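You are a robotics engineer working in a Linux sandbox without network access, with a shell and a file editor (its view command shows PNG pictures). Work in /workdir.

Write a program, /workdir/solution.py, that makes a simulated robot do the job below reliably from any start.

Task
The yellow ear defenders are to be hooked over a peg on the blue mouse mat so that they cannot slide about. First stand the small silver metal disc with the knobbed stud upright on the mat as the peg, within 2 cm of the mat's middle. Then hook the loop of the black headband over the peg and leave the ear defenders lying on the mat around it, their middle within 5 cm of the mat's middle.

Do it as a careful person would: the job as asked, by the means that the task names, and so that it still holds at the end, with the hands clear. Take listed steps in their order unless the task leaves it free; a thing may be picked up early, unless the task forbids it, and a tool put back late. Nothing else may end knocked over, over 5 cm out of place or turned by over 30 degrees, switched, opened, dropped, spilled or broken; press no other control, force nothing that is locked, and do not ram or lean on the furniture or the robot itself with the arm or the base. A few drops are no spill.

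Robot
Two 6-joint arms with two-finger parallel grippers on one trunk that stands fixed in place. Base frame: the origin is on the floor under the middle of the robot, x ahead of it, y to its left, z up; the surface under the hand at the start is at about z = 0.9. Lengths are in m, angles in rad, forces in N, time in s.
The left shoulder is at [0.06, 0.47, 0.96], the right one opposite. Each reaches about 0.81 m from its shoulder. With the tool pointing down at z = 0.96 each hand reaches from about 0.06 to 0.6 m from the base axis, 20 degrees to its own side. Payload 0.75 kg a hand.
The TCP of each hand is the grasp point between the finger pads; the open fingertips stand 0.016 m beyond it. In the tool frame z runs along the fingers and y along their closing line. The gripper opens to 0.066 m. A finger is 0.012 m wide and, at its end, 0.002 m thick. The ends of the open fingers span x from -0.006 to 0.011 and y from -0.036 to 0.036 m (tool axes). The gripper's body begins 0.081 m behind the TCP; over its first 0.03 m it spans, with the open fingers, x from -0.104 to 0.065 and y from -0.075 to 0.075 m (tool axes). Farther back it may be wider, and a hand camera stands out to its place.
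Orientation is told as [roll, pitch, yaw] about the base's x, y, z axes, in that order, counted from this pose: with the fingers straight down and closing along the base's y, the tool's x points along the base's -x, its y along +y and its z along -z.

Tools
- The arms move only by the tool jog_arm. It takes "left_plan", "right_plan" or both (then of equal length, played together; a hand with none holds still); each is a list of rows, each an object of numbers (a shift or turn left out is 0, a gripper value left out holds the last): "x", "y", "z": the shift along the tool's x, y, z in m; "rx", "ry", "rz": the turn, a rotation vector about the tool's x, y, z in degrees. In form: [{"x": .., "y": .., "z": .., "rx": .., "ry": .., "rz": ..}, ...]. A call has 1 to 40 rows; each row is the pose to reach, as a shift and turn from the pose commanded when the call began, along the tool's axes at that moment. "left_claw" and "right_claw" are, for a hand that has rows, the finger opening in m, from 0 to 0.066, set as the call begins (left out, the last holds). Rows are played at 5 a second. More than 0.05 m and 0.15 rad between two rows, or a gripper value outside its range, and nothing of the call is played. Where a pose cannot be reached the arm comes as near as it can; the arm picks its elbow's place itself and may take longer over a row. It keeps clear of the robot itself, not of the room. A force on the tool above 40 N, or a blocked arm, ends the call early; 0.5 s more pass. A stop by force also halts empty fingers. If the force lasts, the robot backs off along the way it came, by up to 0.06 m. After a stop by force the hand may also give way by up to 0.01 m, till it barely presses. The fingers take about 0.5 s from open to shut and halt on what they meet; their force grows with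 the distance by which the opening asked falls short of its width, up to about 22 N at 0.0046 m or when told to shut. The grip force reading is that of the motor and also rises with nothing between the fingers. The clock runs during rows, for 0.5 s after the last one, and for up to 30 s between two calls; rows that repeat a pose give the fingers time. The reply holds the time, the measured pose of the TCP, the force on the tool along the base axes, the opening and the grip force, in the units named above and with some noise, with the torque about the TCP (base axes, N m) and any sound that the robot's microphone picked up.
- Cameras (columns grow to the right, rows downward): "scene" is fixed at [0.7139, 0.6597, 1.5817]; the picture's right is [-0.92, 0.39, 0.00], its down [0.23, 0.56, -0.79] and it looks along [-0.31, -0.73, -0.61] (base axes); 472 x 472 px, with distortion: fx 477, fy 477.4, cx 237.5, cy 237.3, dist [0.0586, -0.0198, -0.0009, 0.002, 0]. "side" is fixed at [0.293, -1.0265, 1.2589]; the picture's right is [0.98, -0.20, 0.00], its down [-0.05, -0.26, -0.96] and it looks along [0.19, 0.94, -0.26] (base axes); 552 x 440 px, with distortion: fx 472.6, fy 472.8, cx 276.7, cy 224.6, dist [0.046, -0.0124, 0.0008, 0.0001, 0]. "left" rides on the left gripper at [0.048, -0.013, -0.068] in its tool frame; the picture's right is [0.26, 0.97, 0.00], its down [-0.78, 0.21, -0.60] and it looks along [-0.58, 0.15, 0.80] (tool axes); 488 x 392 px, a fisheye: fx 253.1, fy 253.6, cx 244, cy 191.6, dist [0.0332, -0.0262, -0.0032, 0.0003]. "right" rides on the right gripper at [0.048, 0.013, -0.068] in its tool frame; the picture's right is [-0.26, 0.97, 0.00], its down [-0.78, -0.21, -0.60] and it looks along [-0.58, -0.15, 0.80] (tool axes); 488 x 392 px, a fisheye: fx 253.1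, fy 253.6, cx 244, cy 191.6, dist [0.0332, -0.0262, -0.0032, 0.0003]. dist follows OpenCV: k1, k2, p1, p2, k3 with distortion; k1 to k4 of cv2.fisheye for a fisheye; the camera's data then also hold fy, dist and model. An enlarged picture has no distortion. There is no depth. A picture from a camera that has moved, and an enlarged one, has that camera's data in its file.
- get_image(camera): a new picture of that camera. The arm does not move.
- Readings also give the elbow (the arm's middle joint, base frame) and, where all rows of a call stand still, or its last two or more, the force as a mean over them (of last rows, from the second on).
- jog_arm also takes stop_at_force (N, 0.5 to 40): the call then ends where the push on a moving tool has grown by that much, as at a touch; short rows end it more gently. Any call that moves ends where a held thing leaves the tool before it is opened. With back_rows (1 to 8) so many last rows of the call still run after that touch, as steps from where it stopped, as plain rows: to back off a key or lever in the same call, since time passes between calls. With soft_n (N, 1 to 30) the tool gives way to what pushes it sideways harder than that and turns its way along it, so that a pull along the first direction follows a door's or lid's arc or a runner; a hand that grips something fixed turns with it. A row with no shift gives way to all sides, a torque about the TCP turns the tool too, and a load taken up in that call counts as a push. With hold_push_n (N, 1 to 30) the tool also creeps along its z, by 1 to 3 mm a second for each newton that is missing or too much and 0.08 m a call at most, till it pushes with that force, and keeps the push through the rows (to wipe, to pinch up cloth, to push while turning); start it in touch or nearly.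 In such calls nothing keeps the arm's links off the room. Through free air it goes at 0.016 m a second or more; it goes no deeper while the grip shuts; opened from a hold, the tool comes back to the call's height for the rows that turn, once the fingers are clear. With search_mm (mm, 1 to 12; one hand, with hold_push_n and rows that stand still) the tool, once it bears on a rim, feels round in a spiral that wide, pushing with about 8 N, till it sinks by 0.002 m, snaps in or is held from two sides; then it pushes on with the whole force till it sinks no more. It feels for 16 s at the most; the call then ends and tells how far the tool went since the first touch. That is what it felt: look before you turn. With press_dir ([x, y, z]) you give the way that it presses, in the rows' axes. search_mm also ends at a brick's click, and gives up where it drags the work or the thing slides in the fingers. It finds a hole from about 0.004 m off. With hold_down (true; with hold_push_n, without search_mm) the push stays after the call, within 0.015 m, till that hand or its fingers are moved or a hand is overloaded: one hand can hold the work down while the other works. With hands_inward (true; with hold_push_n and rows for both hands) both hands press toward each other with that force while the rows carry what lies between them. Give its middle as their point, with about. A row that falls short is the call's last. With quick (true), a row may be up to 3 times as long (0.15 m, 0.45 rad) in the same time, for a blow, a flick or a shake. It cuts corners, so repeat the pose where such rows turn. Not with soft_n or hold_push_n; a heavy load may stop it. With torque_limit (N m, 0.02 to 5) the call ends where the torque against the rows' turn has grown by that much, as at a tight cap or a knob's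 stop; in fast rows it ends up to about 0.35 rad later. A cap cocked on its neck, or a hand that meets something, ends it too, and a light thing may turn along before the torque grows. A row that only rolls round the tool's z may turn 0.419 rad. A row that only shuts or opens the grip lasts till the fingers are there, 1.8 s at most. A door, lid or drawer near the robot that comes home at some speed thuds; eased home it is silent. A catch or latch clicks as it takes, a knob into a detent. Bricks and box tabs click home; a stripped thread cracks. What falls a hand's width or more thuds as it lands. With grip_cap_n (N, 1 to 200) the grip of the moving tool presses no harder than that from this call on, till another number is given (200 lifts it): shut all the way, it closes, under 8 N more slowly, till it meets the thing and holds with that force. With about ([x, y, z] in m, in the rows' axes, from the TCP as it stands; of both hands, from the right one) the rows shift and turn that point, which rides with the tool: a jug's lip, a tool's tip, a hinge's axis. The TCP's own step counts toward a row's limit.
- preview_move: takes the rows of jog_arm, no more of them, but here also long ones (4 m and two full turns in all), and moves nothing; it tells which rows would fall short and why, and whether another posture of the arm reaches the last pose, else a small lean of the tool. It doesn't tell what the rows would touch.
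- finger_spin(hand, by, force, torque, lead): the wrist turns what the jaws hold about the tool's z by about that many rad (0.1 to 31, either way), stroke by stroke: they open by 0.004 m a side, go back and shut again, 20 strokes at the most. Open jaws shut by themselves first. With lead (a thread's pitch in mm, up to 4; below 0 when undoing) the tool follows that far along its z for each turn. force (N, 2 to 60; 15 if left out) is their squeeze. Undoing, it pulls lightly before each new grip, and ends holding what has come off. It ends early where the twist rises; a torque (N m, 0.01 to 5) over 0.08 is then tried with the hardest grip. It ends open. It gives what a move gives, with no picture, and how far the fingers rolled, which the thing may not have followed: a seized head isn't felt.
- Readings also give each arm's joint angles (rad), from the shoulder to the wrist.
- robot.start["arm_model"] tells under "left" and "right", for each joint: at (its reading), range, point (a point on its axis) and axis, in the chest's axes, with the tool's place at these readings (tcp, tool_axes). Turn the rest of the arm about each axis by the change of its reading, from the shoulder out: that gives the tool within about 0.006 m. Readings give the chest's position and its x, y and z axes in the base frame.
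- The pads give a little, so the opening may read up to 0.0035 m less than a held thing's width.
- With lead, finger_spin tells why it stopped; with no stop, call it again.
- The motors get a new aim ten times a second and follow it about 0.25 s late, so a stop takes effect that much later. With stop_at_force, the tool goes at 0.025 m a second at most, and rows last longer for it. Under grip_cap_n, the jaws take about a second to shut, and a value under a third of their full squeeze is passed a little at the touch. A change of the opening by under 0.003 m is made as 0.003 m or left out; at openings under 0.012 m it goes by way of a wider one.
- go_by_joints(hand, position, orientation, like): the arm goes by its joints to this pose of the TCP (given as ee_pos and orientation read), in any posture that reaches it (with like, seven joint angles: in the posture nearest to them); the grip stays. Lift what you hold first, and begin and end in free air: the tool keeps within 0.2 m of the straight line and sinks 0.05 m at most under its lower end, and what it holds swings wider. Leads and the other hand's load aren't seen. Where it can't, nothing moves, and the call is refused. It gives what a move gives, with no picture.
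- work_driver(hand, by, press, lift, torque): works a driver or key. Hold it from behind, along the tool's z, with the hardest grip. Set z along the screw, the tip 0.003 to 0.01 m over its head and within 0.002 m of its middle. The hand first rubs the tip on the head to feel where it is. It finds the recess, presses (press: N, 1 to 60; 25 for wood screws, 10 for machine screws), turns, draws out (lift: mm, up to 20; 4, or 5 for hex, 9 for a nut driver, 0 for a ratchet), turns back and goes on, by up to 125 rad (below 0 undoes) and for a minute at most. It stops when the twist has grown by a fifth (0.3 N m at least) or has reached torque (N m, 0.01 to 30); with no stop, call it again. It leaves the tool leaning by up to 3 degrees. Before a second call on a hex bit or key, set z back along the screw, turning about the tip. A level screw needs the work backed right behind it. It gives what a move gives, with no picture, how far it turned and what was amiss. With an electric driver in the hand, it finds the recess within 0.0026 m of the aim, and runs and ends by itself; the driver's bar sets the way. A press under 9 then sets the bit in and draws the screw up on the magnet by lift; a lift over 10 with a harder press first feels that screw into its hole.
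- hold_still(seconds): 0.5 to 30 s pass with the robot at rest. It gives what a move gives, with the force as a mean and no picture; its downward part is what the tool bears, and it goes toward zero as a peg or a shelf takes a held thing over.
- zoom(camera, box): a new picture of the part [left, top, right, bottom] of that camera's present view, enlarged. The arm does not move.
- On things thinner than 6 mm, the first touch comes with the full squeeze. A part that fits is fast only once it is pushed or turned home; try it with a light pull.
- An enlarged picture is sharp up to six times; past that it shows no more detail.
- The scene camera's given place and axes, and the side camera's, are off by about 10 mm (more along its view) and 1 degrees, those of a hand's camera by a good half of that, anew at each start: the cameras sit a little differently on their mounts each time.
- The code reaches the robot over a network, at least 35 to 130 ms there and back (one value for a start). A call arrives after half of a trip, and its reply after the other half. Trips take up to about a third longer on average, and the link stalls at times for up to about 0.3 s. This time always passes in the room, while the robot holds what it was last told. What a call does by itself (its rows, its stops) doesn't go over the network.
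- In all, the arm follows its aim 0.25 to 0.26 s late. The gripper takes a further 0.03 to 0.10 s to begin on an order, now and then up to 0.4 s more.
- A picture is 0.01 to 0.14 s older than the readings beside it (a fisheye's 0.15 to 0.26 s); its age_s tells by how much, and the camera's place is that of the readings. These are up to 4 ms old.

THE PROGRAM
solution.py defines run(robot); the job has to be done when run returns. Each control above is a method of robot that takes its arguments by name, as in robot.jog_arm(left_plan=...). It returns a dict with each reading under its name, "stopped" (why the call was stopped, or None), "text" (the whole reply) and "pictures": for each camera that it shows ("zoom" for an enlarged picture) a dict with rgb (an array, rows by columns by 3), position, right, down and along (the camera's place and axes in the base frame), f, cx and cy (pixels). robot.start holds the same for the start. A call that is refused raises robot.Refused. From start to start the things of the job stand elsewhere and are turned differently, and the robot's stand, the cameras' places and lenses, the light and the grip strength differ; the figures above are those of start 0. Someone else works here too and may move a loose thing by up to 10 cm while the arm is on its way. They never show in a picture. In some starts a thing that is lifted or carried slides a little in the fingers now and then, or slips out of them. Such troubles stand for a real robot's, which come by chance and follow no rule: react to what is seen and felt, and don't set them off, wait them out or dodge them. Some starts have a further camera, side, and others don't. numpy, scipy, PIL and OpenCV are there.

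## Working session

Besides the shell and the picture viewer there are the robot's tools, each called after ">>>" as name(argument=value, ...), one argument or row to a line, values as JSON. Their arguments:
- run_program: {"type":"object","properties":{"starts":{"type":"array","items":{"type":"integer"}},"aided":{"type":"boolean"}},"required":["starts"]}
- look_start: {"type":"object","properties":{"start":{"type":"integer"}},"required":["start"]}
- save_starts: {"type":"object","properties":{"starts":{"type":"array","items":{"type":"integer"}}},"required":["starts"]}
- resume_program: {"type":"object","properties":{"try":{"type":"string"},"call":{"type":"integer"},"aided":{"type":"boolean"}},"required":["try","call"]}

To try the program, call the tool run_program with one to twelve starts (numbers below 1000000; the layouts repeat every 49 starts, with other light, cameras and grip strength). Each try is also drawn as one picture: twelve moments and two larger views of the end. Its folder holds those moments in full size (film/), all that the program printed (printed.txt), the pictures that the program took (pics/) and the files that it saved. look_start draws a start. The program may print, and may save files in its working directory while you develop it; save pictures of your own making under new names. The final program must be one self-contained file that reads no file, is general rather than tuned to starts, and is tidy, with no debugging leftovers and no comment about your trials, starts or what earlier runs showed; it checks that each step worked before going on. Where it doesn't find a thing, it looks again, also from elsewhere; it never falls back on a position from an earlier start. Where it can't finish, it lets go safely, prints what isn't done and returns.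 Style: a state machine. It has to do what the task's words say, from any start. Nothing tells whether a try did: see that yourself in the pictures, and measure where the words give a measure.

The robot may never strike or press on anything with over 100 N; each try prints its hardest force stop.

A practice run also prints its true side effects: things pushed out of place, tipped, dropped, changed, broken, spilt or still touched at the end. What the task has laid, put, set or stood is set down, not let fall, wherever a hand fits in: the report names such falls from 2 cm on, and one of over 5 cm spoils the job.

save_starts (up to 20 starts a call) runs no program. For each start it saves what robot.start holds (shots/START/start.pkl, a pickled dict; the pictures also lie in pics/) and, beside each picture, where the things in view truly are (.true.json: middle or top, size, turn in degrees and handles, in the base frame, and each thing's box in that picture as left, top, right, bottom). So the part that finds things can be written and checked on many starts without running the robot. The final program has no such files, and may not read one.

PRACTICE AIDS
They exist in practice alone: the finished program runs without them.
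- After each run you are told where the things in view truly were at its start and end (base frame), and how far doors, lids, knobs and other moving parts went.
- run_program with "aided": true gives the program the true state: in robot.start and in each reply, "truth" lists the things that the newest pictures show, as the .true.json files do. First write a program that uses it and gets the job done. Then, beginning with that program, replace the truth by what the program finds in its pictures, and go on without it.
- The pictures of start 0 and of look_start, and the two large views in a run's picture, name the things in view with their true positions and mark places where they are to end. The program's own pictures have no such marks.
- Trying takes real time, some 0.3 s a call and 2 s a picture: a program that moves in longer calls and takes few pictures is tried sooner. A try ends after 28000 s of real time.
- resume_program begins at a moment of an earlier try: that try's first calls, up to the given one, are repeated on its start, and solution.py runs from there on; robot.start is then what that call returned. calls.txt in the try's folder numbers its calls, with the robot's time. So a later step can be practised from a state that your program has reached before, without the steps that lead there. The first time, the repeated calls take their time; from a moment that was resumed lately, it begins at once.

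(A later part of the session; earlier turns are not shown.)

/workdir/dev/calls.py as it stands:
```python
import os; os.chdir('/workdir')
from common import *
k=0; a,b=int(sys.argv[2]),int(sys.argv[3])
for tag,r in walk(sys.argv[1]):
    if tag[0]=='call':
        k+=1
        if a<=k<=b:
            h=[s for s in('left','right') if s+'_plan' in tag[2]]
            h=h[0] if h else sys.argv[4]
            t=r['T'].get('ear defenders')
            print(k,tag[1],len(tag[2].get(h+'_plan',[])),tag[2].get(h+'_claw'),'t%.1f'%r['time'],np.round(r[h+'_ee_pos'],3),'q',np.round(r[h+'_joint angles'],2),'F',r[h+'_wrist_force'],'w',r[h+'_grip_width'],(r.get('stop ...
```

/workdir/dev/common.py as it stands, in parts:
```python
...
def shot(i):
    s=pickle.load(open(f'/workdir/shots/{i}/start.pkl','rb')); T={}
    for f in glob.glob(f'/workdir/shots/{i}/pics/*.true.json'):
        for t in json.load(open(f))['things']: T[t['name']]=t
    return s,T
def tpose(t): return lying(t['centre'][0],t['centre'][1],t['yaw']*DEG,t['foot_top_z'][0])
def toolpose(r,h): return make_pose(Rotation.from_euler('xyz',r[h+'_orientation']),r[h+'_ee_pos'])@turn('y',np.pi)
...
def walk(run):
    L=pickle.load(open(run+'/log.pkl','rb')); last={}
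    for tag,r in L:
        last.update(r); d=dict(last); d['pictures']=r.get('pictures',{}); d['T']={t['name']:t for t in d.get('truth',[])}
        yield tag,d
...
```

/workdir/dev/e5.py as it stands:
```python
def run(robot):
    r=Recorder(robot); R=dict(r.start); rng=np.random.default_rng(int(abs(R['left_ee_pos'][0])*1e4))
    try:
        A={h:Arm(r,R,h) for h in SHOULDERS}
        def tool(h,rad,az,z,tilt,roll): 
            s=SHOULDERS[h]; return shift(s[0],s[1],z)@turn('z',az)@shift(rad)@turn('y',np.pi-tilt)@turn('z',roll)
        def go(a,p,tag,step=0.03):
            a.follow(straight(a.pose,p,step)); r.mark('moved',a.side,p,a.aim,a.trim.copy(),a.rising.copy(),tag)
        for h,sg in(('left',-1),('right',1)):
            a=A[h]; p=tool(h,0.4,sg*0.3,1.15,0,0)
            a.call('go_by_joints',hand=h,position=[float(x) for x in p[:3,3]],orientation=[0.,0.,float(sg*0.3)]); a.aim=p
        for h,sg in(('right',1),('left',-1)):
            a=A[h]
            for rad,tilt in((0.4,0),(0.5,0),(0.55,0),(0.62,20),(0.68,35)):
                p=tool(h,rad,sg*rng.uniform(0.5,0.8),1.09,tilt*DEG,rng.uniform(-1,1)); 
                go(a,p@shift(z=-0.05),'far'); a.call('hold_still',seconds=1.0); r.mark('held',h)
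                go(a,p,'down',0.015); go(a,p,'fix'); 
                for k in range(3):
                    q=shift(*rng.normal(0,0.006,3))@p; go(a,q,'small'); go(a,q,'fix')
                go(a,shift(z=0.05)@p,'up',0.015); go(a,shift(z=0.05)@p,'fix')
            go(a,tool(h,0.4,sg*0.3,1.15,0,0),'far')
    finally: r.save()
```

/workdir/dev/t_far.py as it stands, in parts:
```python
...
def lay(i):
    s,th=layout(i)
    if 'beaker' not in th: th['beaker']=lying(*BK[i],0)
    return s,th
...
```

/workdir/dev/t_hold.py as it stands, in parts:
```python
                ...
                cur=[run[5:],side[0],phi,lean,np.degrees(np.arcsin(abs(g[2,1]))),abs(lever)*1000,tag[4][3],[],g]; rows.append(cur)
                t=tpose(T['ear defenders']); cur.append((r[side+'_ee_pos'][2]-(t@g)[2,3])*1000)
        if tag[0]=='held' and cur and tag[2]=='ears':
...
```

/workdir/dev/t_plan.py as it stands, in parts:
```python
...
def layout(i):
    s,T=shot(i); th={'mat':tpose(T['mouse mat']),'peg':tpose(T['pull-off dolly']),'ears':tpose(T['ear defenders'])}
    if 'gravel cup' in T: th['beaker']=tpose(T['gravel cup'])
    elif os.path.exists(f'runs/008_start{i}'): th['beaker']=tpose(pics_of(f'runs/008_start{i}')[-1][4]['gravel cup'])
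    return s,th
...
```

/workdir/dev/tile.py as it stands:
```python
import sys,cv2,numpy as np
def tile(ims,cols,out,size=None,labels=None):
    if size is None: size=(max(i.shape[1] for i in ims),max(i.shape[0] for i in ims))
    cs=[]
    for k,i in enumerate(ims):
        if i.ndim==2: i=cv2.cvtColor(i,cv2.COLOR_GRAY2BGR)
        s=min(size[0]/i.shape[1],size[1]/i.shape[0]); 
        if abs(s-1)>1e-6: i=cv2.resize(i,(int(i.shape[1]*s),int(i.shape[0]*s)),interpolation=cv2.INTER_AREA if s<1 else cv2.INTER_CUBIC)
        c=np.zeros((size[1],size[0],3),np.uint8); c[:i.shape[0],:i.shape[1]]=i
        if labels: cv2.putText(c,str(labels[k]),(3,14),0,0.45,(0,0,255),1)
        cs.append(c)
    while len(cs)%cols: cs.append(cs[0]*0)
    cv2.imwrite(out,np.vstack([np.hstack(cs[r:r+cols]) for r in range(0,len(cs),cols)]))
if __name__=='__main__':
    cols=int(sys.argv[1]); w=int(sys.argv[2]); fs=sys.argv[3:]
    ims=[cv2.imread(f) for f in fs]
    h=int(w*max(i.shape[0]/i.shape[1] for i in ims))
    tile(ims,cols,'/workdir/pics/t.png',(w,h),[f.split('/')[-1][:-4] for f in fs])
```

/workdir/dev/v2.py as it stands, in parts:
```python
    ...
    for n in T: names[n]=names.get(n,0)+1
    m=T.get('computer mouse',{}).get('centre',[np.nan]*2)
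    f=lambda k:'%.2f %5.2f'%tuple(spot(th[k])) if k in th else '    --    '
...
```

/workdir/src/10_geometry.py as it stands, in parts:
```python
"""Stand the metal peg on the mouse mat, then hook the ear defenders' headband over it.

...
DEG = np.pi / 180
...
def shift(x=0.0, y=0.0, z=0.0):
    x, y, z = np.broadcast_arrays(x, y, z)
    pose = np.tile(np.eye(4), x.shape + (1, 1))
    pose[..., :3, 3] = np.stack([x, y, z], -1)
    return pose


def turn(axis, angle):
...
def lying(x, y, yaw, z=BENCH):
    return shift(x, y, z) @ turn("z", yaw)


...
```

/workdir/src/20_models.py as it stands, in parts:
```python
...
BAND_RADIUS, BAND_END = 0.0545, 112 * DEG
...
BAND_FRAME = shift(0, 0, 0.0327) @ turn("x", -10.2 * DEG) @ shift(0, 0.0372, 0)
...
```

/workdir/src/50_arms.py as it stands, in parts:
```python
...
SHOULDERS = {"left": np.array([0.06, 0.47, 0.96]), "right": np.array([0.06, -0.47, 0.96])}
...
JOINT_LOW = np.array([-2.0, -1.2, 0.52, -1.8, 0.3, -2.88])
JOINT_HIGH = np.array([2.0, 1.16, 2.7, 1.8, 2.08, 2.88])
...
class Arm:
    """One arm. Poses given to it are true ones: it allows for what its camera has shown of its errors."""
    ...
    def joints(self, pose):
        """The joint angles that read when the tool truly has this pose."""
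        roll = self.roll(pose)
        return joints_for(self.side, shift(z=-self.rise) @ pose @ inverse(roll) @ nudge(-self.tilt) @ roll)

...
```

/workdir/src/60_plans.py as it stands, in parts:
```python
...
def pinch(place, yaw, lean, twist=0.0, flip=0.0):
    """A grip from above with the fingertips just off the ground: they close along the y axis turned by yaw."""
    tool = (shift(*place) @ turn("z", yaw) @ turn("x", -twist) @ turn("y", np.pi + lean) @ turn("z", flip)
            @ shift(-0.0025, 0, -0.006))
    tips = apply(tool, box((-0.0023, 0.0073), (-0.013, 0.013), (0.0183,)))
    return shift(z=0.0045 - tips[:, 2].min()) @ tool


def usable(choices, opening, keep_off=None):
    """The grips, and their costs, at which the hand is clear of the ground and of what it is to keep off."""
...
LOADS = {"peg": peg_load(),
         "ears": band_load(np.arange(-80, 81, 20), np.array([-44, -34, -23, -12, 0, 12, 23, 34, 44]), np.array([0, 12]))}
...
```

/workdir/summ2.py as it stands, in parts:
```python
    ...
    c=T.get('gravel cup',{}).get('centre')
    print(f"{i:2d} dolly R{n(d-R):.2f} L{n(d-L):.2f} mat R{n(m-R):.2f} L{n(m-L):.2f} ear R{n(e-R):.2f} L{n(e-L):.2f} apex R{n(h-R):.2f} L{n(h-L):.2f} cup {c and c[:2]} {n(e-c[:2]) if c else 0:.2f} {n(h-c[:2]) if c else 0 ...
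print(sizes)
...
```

```bash
cd /workdir && export OMP_NUM_THREADS=1; sed -i 's/np.round(r\[h+._ee_pos.\],3)/r[h+"_ee_pos"]/' dev/calls.py; python3 dev/calls.py runs/013_start8 131 157 right; python3 dev/an.py runs/013_start5 | tail -22
```

```text
131 get_image 0 None t222.1 [0.4242, 0.0581, 0.9234] q [ 1.01  0.68  0.    1.13 -0.2   0.73 -0.23] F [-12.7, -18.1, -0.4] w 0.032  ([0.494, 0.008, 0.941], 31.0, 0)
132 jog_arm 4 0.0 t223.9 [0.4253, 0.0581, 0.9225] q [ 1.01  0.68  0.    1.13 -0.21  0.72 -0.2 ] F [-5.5, -9.2, 1.7] w 0.0109  ([0.489, 0.005, 0.944], 30.0, 6)
133 jog_arm 5 None t225.5 [0.4211, 0.0582, 0.9522] q [ 1.02  0.65  0.    1.09 -0.2   0.8  -0.23] F [0.2, -0.2, -10.7] w 0.0109  ([0.488, 0.005, 0.965], 34.0, 20)
134 get_image 0 None t225.5 [0.4211, 0.0582, 0.9522] q [ 1.02  0.65  0.    1.09 -0.2   0.8  -0.23] F [0.2, -0.2, -10.7] w 0.0109  ([0.488, 0.004, 0.965], 33.0, 20)
135 jog_arm 14 None t229.1 [0.5082, -0.0974, 0.9962] q [ 0.81  0.41  0.    1.37 -0.49  0.79  0.54] F [15.9, 18.3, -0.9] w 0.0109  ([0.518, -0.184, 0.989], -14.0, 26)
136 get_image 0 None t229.1 [0.5082, -0.0974, 0.9962] q [ 0.81  0.41  0.    1.37 -0.49  0.79  0.54] F [15.9, 18.3, -0.9] w 0.0109  ([0.518, -0.184, 0.989], -14.0, 26)
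137 jog_arm 16 None t234.2 [0.6245, -0.1107, 1.0037] q [ 0.66  0.77  0.    0.73 -0.37  1.02  0.38] F [-25.5, -19.9, -8.8] w 0.0109  ([0.624, -0.199, 0.992], -23.0, 30)
138 get_image 0 None t234.2 [0.6245, -0.1107, 1.0037] q [ 0.66  0.77  0.    0.73 -0.37  1.02  0.38] F [-25.5, -19.9, -8.8] w 0.0109  ([0.624, -0.199, 0.992], -23.0, 30)
139 jog_arm 2 None t238.1 [0.6236, -0.1071, 1.016] q [ 0.67  0.77  0.    0.69 -0.38  1.04  0.38] F [0.1, -1.3, -8.2] w 0.0109  ([0.623, -0.195, 1.004], -23.0, 31)
140 jog_arm 2 None t239.1 [0.6206, -0.1093, 1.0049] q [ 0.67  0.77  0.    0.73 -0.39  1.04  0.39] F [30.8, 24.1, 4.0] w 0.0109  ([0.62, -0.198, 0.995], -22.0, 30)
141 jog_arm 2 None t240.1 [0.6206, -0.1089, 1.008] q [ 0.67  0.77  0.    0.73 -0.39  1.04  0.39] F [29.5, 23.9, 3.0] w 0.0109  ([0.62, -0.197, 0.997], -22.0, 30)
142 jog_arm 8 None t242.3 [0.6248, -0.0972, 0.9724] q [ 0.72  0.95  0.    0.49 -0.5   1.19  0.32] F [13.7, 12.8, 0.7] w 0.0109  ([0.626, -0.186, 0.975], -17.0, 27)
143 jog_arm 2 None t243.3 [0.6235, -0.0969, 0.9561] q [ 0.72  0.96  0.    0.54 -0.52  1.16  0.32] F [-19.2, -17.0, -1.7] w 0.0109  ([0.625, -0.185, 0.962], -16.0, 25)
144 jog_arm 2 None t244.3 [0.6249, -0.0975, 0.9559] q [ 0.72  0.96  0.    0.52 -0.51  1.17  0.32] F [-12.3, -8.7, 0.1] w 0.0109  ([0.625, -0.186, 0.962], -16.0, 25)
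145 jog_arm 2 None t245.3 [0.6254, -0.0983, 0.9589] q [ 0.72  0.96  0.    0.51 -0.51  1.18  0.33] F [-3.0, -2.7, -9.2] w 0.0109  ([0.625, -0.187, 0.965], -17.0, 25)
146 jog_arm 7 None t247.5 [0.6273, -0.0982, 0.9513] q [ 0.72  0.99  0.    0.48 -0.52  1.19  0.33] F [1.5, 3.0, -1.8] w 0.0109  ([0.628, -0.186, 0.96], -15.0, 25)
147 hold_still 0 None t248.6 [0.6275, -0.0986, 0.9515] q [ 0.71  0.99  0.    0.48 -0.52  1.19  0.33] F [4.8, 6.0, -0.5] w 0.0109  ([0.628, -0.186, 0.961], -15.0, 25)
148 jog_arm 17 None t252.6 [0.5146, -0.0958, 1.007] q [ 0.8   0.41  0.    1.35 -0.47  0.77  0.5 ] F [-10.1, -11.6, -3.6] w 0.0109  ([0.526, -0.183, 0.997], -14.0, 32)
149 get_image 0 None t252.6 [0.5146, -0.0958, 1.007] q [ 0.8   0.41  0.    1.35 -0.47  0.77  0.5 ] F [-10.1, -11.6, -3.6] w 0.0109  ([0.526, -0.183, 0.997], -14.0, 32)
150 jog_arm 4 None t254.7 [0.5274, -0.0932, 0.9899] q [ 0.78  0.46  0.    1.33 -0.48  0.74  0.5 ] F [-14.1, -13.5, -2.7] w 0.0109  ([0.539, -0.18, 0.98], -14.0, 31)
151 jog_arm 8 None t256.9 [0.5286, -0.0762, 0.9452] q [ 0.84  0.62  0.    1.18 -0.6   0.9   0.48] F [-13.5, -16.0, -0.3] w 0.0109  ([0.543, -0.161, 0.957], -6.0, 21)
152 jog_arm 2 None t257.9 [0.5294, -0.0764, 0.9441] q [ 0.84  0.63  0.    1.18 -0.6   0.9   0.48] F [-6.9, -4.4, 2.8] w 0.0109  ([0.543, -0.161, 0.956], -6.0, 21)
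153 jog_arm 2 None t258.9 [0.5294, -0.0793, 0.9421] q [ 0.84  0.63  0.    1.18 -0.59  0.92  0.47] F [-2.6, -1.3, 4.1] w 0.0109  ([0.543, -0.164, 0.955], -6.0, 20)
154 jog_arm 2 None t259.9 [0.5294, -0.08, 0.9413] q [ 0.84  0.63  0.    1.18 -0.59  0.92  0.48] F [4.4, 6.0, 8.2] w 0.0109  ([0.543, -0.165, 0.955], -6.0, 20)
155 jog_arm 4 None t261.3 [0.5302, -0.0798, 0.9341] q [ 0.84  0.64  0.    1.19 -0.61  0.89  0.5 ] F [2.5, 5.2, 9.7] w 0.0109  ([0.545, -0.163, 0.952], -5.0, 18)
156 jog_arm 4 0.032 t263.7 [0.5297, -0.0797, 0.9333] q [ 0.84  0.64  0.    1.19 -0.6   0.89  0.49] F [-2.5, -2.1, -1.2] w 0.032  ([0.55, -0.166, 0.945], 5.0, 0)
157 jog_arm 8 None t265.9 [0.4876, -0.0872, 0.9914] q [ 0.89  0.47  0.    1.28 -0.59  1.    0.5 ] F [14.5, 17.1, -1.0] w 0.032  ([0.55, -0.166, 0.945], 5.0, 0)
     c58 r ears(4,0,0d) tilt [-0.2 -2.2  0.2] rise 8
c58 t115 cpu19 PLAN ears 
c58 t115 cpu21 APPROACH ears right phi -40 lean 22 tw 17 final True
     c60 r ears(6,0,1d) tilt [-0.6 -2.4  0.4] rise 6
     c62 r ears(6,-1,1d) tilt [-0.5 -2.5  0.4] rise 5
     c64 r ears(6,-2,1d) tilt [-0.2 -2.7  0.4] rise 5
c64 t123 cpu22 PICK_UP ears 
     c67 held True ears(12,2,1d) tilt 8/8 low 26/22 w 0.0112
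c67 t127 cpu22 CONVEY ears sag 0
     c69 held True ears(10,21,2d) tilt 30/31 low 10/-17 w 0.0112
     c69 r mat(3,4,0d) tilt [-0.8 -1.6  1.1] rise 6
     c69 r peg(5,4) tilt [-0.8 -1.6  1.1] rise 6
     c71 held True ears(9,22,1d) tilt 31/31 low 29/4 w 0.0112
     c71 r mat(3,3,0d) tilt [-0.9 -1.7  1.1] rise 6
     c71 r peg NOT SEEN tilt [-0.9 -1.7  1.1] rise 6
c71 t134 cpu23 SET_DOWN ears sag 17
c75 t141 cpu23 LET_GO ears true low 0.891
c77 t145 cpu23 INSPECT ears mat(3,3,0d) ears(-6,-10,0d) beaker(-13,4) peg(5,2)
     c79 r mat(5,2,0d) tilt [-0.6 -2.2  1. ] rise 6
     c79 r ears(6,1,-0d) tilt [-0.6 -2.2  1. ] rise 6
     c79 r peg(5,2) tilt [-0.6 -2.2  1. ] rise 6
c79 t148 cpu23 FINISH ears 
```

```bash
cd /workdir && export OMP_NUM_THREADS=1; python3 - <<'E'
import sys; sys.path.insert(0,'dev')
from common import *
for run in sorted(glob.glob('runs/00*')+glob.glob('runs/012*')):
    if not os.path.exists(run+'/log.pkl'): continue
    k=0; last={}; n0=0
    for tag,r in walk(run):
        if tag[0]=='call': k+=1
        if tag[0] in('call','start'):
            for n,t in r['T'].items():
                if n in last and np.linalg.norm(np.subtract(t['centre'][:2],last[n][0][:2]))>0.04 and t['centre'][2]-last[n][0][2]<0.003 and abs(t['foot_top_z'][0]-.9)<0.002: print(run,k,n,last[n],t['centre'],t['yaw'],'L',r['left_ee_pos'],'R',r['right_ee_pos'])
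                last[n]=(t['centre'],t['yaw'])
for i in range(40):
    s,T=shot(i); m,e,p=(np.array(T[n]['centre'][:2]) for n in('mouse mat','ear defenders','pull-off dolly'))
    d=lambda x:min(np.linalg.norm(x-SHOULDERS[h][:2]) for h in SHOULDERS)
    print(i,'%.2f %.2f %.2f'%(d(m),d(e),d(p)),end=' | ')
E
```

```text
Traceback (most recent call last):
  File "<stdin>", line 7, in <module>
IndexError: string index out of range
```

```bash
cd /workdir && export OMP_NUM_THREADS=1; python3 - <<'E'
import sys; sys.path.insert(0,'dev')
from common import *
for run in sorted(glob.glob('runs/00*')+glob.glob('runs/012*')):
    if not os.path.exists(run+'/log.pkl'): continue
    k=0; last={}; n0=0
    for tag,r in walk(run):
            k+=1
            for n,t in r['T'].items():
                if n in last and np.linalg.norm(np.subtract(t['centre'][:2],last[n][0][:2]))>0.04 and t['centre'][2]-last[n][0][2]<0.003 and abs(t['foot_top_z'][0]-.9)<0.002: print(run,k,n,last[n],t['centre'],t['yaw'],'L',r['left_ee_pos'],'R',r['right_ee_pos'])
                last[n]=(t['centre'],t['yaw'])
for i in range(40):
    s,T=shot(i); m,e,p=(np.array(T[n]['centre'][:2]) for n in('mouse mat','ear defenders','pull-off dolly'))
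    d=lambda x:min(np.linalg.norm(x-SHOULDERS[h][:2]) for h in SHOULDERS)
    print(i,'%.2f %.2f %.2f'%(d(m),d(e),d(p)),end=' | ')
E
```

```text
Traceback (most recent call last):
  File "<stdin>", line 10, in <module>
KeyError: 'yaw'
```

```bash
cd /workdir && export OMP_NUM_THREADS=1; python3 - <<'E'
import sys; sys.path.insert(0,'dev')
from common import *
for run in sorted(glob.glob('runs/00*')+glob.glob('runs/012*')):
    if not os.path.exists(run+'/log.pkl'): continue
    k=0; last={}; n0=0
    for tag,r in walk(run):
            k+=1
            for n,t in r['T'].items():
                if 'yaw' not in t: continue
                if n in last and np.linalg.norm(np.subtract(t['centre'][:2],last[n][0][:2]))>0.04 and t['centre'][2]-last[n][0][2]<0.003 and abs(t['foot_top_z'][0]-.9)<0.002: print(run,k,n,last[n],t['centre'],t['yaw'],'L',r['left_ee_pos'],'R',r['right_ee_pos'])
                last[n]=(t['centre'],t['yaw'])
for i in range(40):
    s,T=shot(i); m,e,p=(np.array(T[n]['centre'][:2]) for n in('mouse mat','ear defenders','pull-off dolly'))
    d=lambda x:min(np.linalg.norm(x-SHOULDERS[h][:2]) for h in SHOULDERS)
    print(i,'%.2f %.2f %.2f'%(d(m),d(e),d(p)),end=' | ')
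E
```

```text
runs/003_start3 9 ear defenders ([0.476, 0.328, 0.941], 93.0) [0.461, 0.237, 0.941] 87.0 L [0.4769, 0.3282, 1.0411] R [0.2865, -0.0492, 1.0945]
runs/004_start4 6 ear defenders ([0.358, 0.203, 0.941], 15.0) [0.365, 0.144, 0.941] 14.0 L [0.3636, 0.2115, 1.0269] R [0.3007, -0.1866, 1.0947]
runs/006_start9 8 ear defenders ([0.457, 0.197, 0.941], -25.0) [0.43, 0.105, 0.941] -22.0 L [0.4592, 0.2367, 1.0367] R [0.2804, -0.2172, 1.1572]
runs/007_start10 96 ear defenders ([0.461, 0.063, 0.941], -101.0) [0.526, 0.012, 0.941] -95.0 L [0.4438, 0.3515, 1.1441] R [0.4559, -0.1099, 1.0242]
runs/007_start10 109 mouse mat ([0.569, -0.258, 0.902], 152.0) [0.61, -0.251, 0.902] 146.0 L [0.444, 0.3515, 1.1437] R [0.4831, -0.1283, 0.9268]
0 0.56 0.62 0.51 | 1 0.55 0.55 0.40 | 2 0.61 0.44 0.41 | 3 0.52 0.44 0.33 | 4 0.53 0.40 0.50 | 5 0.64 0.63 0.54 | 6 0.40 0.53 0.46 | 7 0.47 0.48 0.51 | 8 0.65 0.65 0.53 | 9 0.51 0.48 0.41 | 10 0.55 0.57 0.26 | 11 0.65 0.58 0.48 | 12 0.55 0.46 0.51 | 13 0.55 0.77 0.62 | 14 0.62 0.54 0.45 | 15 0.56 0.59 0.37 | 16 0.45 0.48 0.32 | 17 0.58 0.64 0.53 | 18 0.38 0.62 0.40 | 19 0.61 0.50 0.37 | 20 0.45 0.38 0.59 | 21 0.58 0.49 0.50 | 22 0.49 0.61 0.42 | 23 0.53 0.48 0.42 | 24 0.55 0.47 0.29 | 25 0.63 0.46 0.51 | 26 0.56 0.47 0.40 | 27 0.59 0.50 0.54 | 28 0.68 0.61 0.51 | 29 0.57 0.53 0.48 | 30 0.62 0.41 0.41 | 31 0.60 0.57 0.47 | 32 0.62 0.59 0.36 | 33 0.60 0.53 0.37 | 34 0.66 0.62 0.58 | 35 0.66 0.65 0.60 | 36 0.61 0.45 0.49 | 37 0.63 0.56 0.53 | 38 0.60 0.63 0.57 | 39 0.51 0.52 0.61 | 
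```

```bash
cd /workdir/dev && export OMP_NUM_THREADS=1; cat > t_reach.py <<'E'
from t_far import *
s,th=lay(13); arm=Arm(None,s,'left')
def fam_band(angles,leans,twists,ups):
    ch=[];meta=[]
    for an,ln,tw,up,fl in itertools.product(angles,leans,twists,ups,(0,np.pi)):
        a=an*DEG; pl=(0.985*BAND_RADIUS*np.sin(a),0.037+BAND_RADIUS*np.cos(a))
        g=shift(z=up)@pinch(pl,-a,ln*DEG,(10*np.cos(a)+tw)*DEG,fl)
        ch.append((g,float(len(meta)))); meta.append((an,ln,tw,up,g[2,3]*1000))
    g,c,_=usable(ch,0.032,off_cups); return g,np.array(meta)[c.astype(int)]
def fam_cup(leans,tws,dys):
    ch=[];meta=[]
    for sd,ln,tw,dy,fl in itertools.product((-1,1),leans,tws,dys,(0,np.pi)):
        g=shift(sd*0.039,-0.045,0.041)@turn('z',np.pi/2)@turn('y',np.pi-ln*DEG)@turn('x',tw*DEG)@turn('z',fl)@shift(-0.0025,0,-0.031-dy)
        ch.append((g,float(len(meta)))); meta.append((sd,ln,tw,dy,g[2,3]*1000))
    g,c,_=usable(ch,0.062); return g,np.array(meta)[c.astype(int)]
F={'usual':(LOADS['ears'].grips,None),
 'b30':fam_band(range(-100,101,10),range(-56,57,8),range(0,31,10),(0.012,)),
 'b30h':fam_band(range(-100,101,10),range(-64,65,8),range(0,31,10),(0.012,0.02)),
 'b45':fam_band(range(-100,101,10),range(-64,65,8),range(0,46,15),(0.012,0.02)),
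 'cup':fam_cup((0,15,30,42,54),(0,),(0,)),'cup75':fam_cup((30,42,54,66,78),(0,),(0,)),'cuptw':fam_cup((30,42,54,66,78),(-12,0,12),(0,))}
b=-30*DEG
print('rel',*['%6s'%k for k in F])
for rel in range(0,181,15):
    out='%3d'%rel; extra=''
    for k,(G,M) in F.items():
        best=0
        for D in np.arange(0.86,0.55,-0.005):
            p=lying(0.06+D*np.cos(b),0.47+D*np.sin(b),b+np.pi/2+rel*DEG)
            q=arm.joints(p@G); sl=np.minimum(q-JOINT_LOW,JOINT_HIGH-q); ok=(sl.min(-1)>0)&(q[:,2]>0.62)
            if ok.any():
                best=D
                if k in('b45','b30h'): extra+=str(M[ok][0])
                break
        out+='  %.3f'%best
    print(out,extra)
print('layout 13 rel',(158-(-32.3+90)))
E
python3 t_reach.py
```

```text
rel  usual    b30   b30h    b45    cup  cup75  cuptw
  0  0.780  0.820  0.825  0.845  0.000  0.000  0.000 [-50.    48.    30.     0.02  46.44][ 0.    0.   45.    0.01 37.65]
 15  0.790  0.820  0.825  0.840  0.000  0.000  0.000 [-30.    48.    30.     0.02  46.42][ 0.    8.   45.    0.02 45.73]
 30  0.790  0.810  0.820  0.835  0.000  0.000  0.000 [-10.    40.    30.     0.02  44.73][10.   16.   45.    0.02 45.62]
 45  0.775  0.805  0.810  0.830  0.000  0.000  0.000 [ 0.   40.   30.    0.02 44.73][30.   16.   45.    0.02 45.77]
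 60  0.770  0.800  0.800  0.820  0.560  0.000  0.000 [10.   40.   30.    0.02 44.73][40.   24.   45.    0.02 45.54]
 75  0.765  0.790  0.800  0.805  0.575  0.000  0.580 [30.   48.   30.    0.02 46.42][50.   24.   45.    0.02 45.67]
 90  0.745  0.780  0.785  0.795  0.590  0.575  0.630 [40.   48.   30.    0.02 46.43][60.   32.   45.    0.02 46.92]
105  0.710  0.765  0.775  0.785  0.635  0.640  0.690 [50.   56.   20.    0.02 44.87][70.   32.   45.    0.02 45.33]
120  0.675  0.750  0.755  0.770  0.700  0.710  0.760 [50.   56.   20.    0.02 44.87][80.   32.   45.    0.02 45.44]
135  0.640  0.725  0.735  0.755  0.755  0.770  0.810 [80.   40.   30.    0.02 44.52][90.   32.   45.    0.02 45.53]
150  0.605  0.680  0.705  0.720  0.795  0.820  0.845 [90.   32.   30.    0.02 45.5 ][90.   32.   45.    0.02 45.53]
165  0.575  0.645  0.655  0.655  0.815  0.840  0.850 [80.   40.   30.    0.02 44.52][80.   40.   30.    0.02 44.52]
180  0.560  0.610  0.630  0.630  0.805  0.840  0.840 [-80.   -40.    30.     0.02  44.52][-80.   -40.    30.     0.02  44.52]
layout 13 rel 100.3
```

```bash
cd /workdir/dev && export OMP_NUM_THREADS=1; python3 - <<'E'
s=open('t_reach.py').read()
i=s.index("F={"); j=s.index("b=-30")
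s=s[:i]+'''def fam_drag(twists,d,op):
    ch=[];meta=[]
    for an,ln,tw,fl in itertools.product(range(-100,101,10),range(-60,61,6),twists,(0,np.pi)):
        a=an*DEG
        g=BAND_FRAME@turn('z',-a)@shift(0,BAND_RADIUS,0.0164)@turn('x',-tw*DEG)@shift(y=d*np.tan(tw*DEG)/2)@turn('y',np.pi+ln*DEG)@turn('z',fl)@shift(-0.0025,0,d/np.cos(ln*DEG)**LP-0.0183)
        ch.append((g,float(len(meta)))); meta.append((an,ln,tw,g[2,3]*1000))
    g,c,_=usable(ch,op,off_cups); return g,np.array(meta)[c.astype(int)]
LP=0.5
F={'usual':(LOADS['ears'].grips,None),'d20':fam_drag((0,10,20),0.018,0.04),'d30':fam_drag((0,15,30),0.018,0.04),'b30h':fam_drag((0,20,30,38),0.018,0.04),'b45':fam_drag((20,30,38,46),0.018,0.04),'d14':fam_drag((20,30,38,46),0.014,0.04)}
'''+s[j:]
open('t_reach2.py','w').write(s)
E
python3 t_reach2.py
```

```text
rel  usual    d20    d30   b30h    b45    d14
  0  0.780  0.805  0.815  0.815  0.815  0.830 [-30.   24.   30.   29.3][-30.   24.   30.   29.3]
 15  0.790  0.805  0.815  0.825  0.825  0.830 [20.    0.   38.   28.35][20.    0.   38.   28.35]
 30  0.790  0.805  0.815  0.820  0.820  0.825 [20.    6.   38.   28.15][20.    6.   38.   28.15]
 45  0.775  0.795  0.810  0.810  0.810  0.825 [30.   12.   38.   28.72][30.   12.   38.   28.72]
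 60  0.770  0.785  0.795  0.805  0.815  0.820 [ 90.   -30.    38.    38.74][60.   12.   46.   30.37]
 75  0.765  0.770  0.780  0.790  0.805  0.805 [50.   30.   38.   29.86][60.   18.   46.   30.04]
 90  0.745  0.755  0.765  0.775  0.785  0.790 [60.   36.   38.   30.77][70.   18.   46.   31.76]
105  0.710  0.750  0.755  0.765  0.775  0.775 [70.   42.   38.   31.73][80.   30.   46.   32.64]
120  0.675  0.725  0.740  0.750  0.760  0.765 [80.   42.   38.   33.45][90.   36.   46.   33.88]
135  0.640  0.705  0.715  0.735  0.740  0.750 [90.   42.   38.   35.23][90.   36.   46.   33.88]
150  0.605  0.665  0.695  0.710  0.710  0.720 [90.   42.   38.   35.23][90.   42.   38.   35.23]
165  0.575  0.640  0.650  0.660  0.670  0.680 [100.    30.    38.    38.42][100.   30.   46.   36.3]
180  0.560  0.600  0.600  0.600  0.600  0.620 [-90.   -42.    38.    35.23][-100.    -24.     46.     37.47]
layout 13 rel 100.3
```

```bash
cd /workdir/dev && export OMP_NUM_THREADS=1; python3 - <<'E'
from common import *
seen={}
for i in range(40):
    s,T=shot(i); m=T['mouse mat']
    for n,t in T.items():
        if 'size' in t: seen[n]=t['size']
    d=T.get('analyser bench front third drawer'); t=T.get('computer mouse')
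    if t: print(i,'mat',m['centre'][:2],m['yaw'],'mouse',t['centre'][:2],'rel',np.subtract(t['centre'][:2],m['centre'][:2]))
print(seen)
E
```

```text
0 mat [0.58, -0.269] -134.0 mouse [0.55, -0.5] rel [-0.03 -0.23]
1 mat [0.554, -0.231] 9.0 mouse [0.6, -0.55] rel [ 0.05 -0.32]
7 mat [0.503, -0.323] -170.0 mouse [0.6, -0.5] rel [ 0.1  -0.18]
10 mat [0.569, -0.258] 152.0 mouse [0.55, -0.5] rel [-0.02 -0.24]
11 mat [0.674, -0.257] 121.0 mouse [0.55, -0.6] rel [-0.12 -0.34]
14 mat [0.468, 0.004] -88.0 mouse [0.55, -0.2] rel [ 0.08 -0.2 ]
15 mat [0.583, -0.283] 159.0 mouse [0.55, -0.5] rel [-0.03 -0.22]
16 mat [0.423, -0.202] 88.0 mouse [0.55, -0.5] rel [ 0.13 -0.3 ]
17 mat [0.562, -0.184] -5.0 mouse [0.65, -0.4] rel [ 0.09 -0.22]
18 mat [0.399, -0.294] -6.0 mouse [0.55, -0.55] rel [ 0.15 -0.26]
21 mat [0.561, -0.185] 59.0 mouse [0.55, -0.5] rel [-0.01 -0.32]
22 mat [0.523, -0.311] -104.0 mouse [0.55, -0.55] rel [ 0.03 -0.24]
24 mat [0.552, -0.226] 26.0 mouse [0.55, -0.5] rel [-0.   -0.27]
26 mat [0.587, -0.277] -66.0 mouse [0.6, -0.5] rel [ 0.01 -0.22]
32 mat [0.528, -0.068] 1.0 mouse [0.55, -0.45] rel [ 0.02 -0.38]
34 mat [0.643, -0.152] -176.0 mouse [0.55, -0.4] rel [-0.09 -0.25]
35 mat [0.65, -0.185] -154.0 mouse [0.6, -0.45] rel [-0.05 -0.27]
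38 mat [0.601, -0.217] 48.0 mouse [0.55, -0.45] rel [-0.05 -0.23]
{'pull-off dolly': [0.05, 0.05, 0.044], 'mouse mat': [0.3, 0.2, 0.004], 'ear defenders': [0.126, 0.191, 0.082], 'computer mouse': [0.063, 0.112, 0.038], 'gravel cup': [0.09, 0.09, 0.11], 'ink pad': [0.11, 0.144, 0.016], 'rubber stamp': [0.062, 0.032, 0.078], 'index card': [0.127, 0.076, 0.002]}
```

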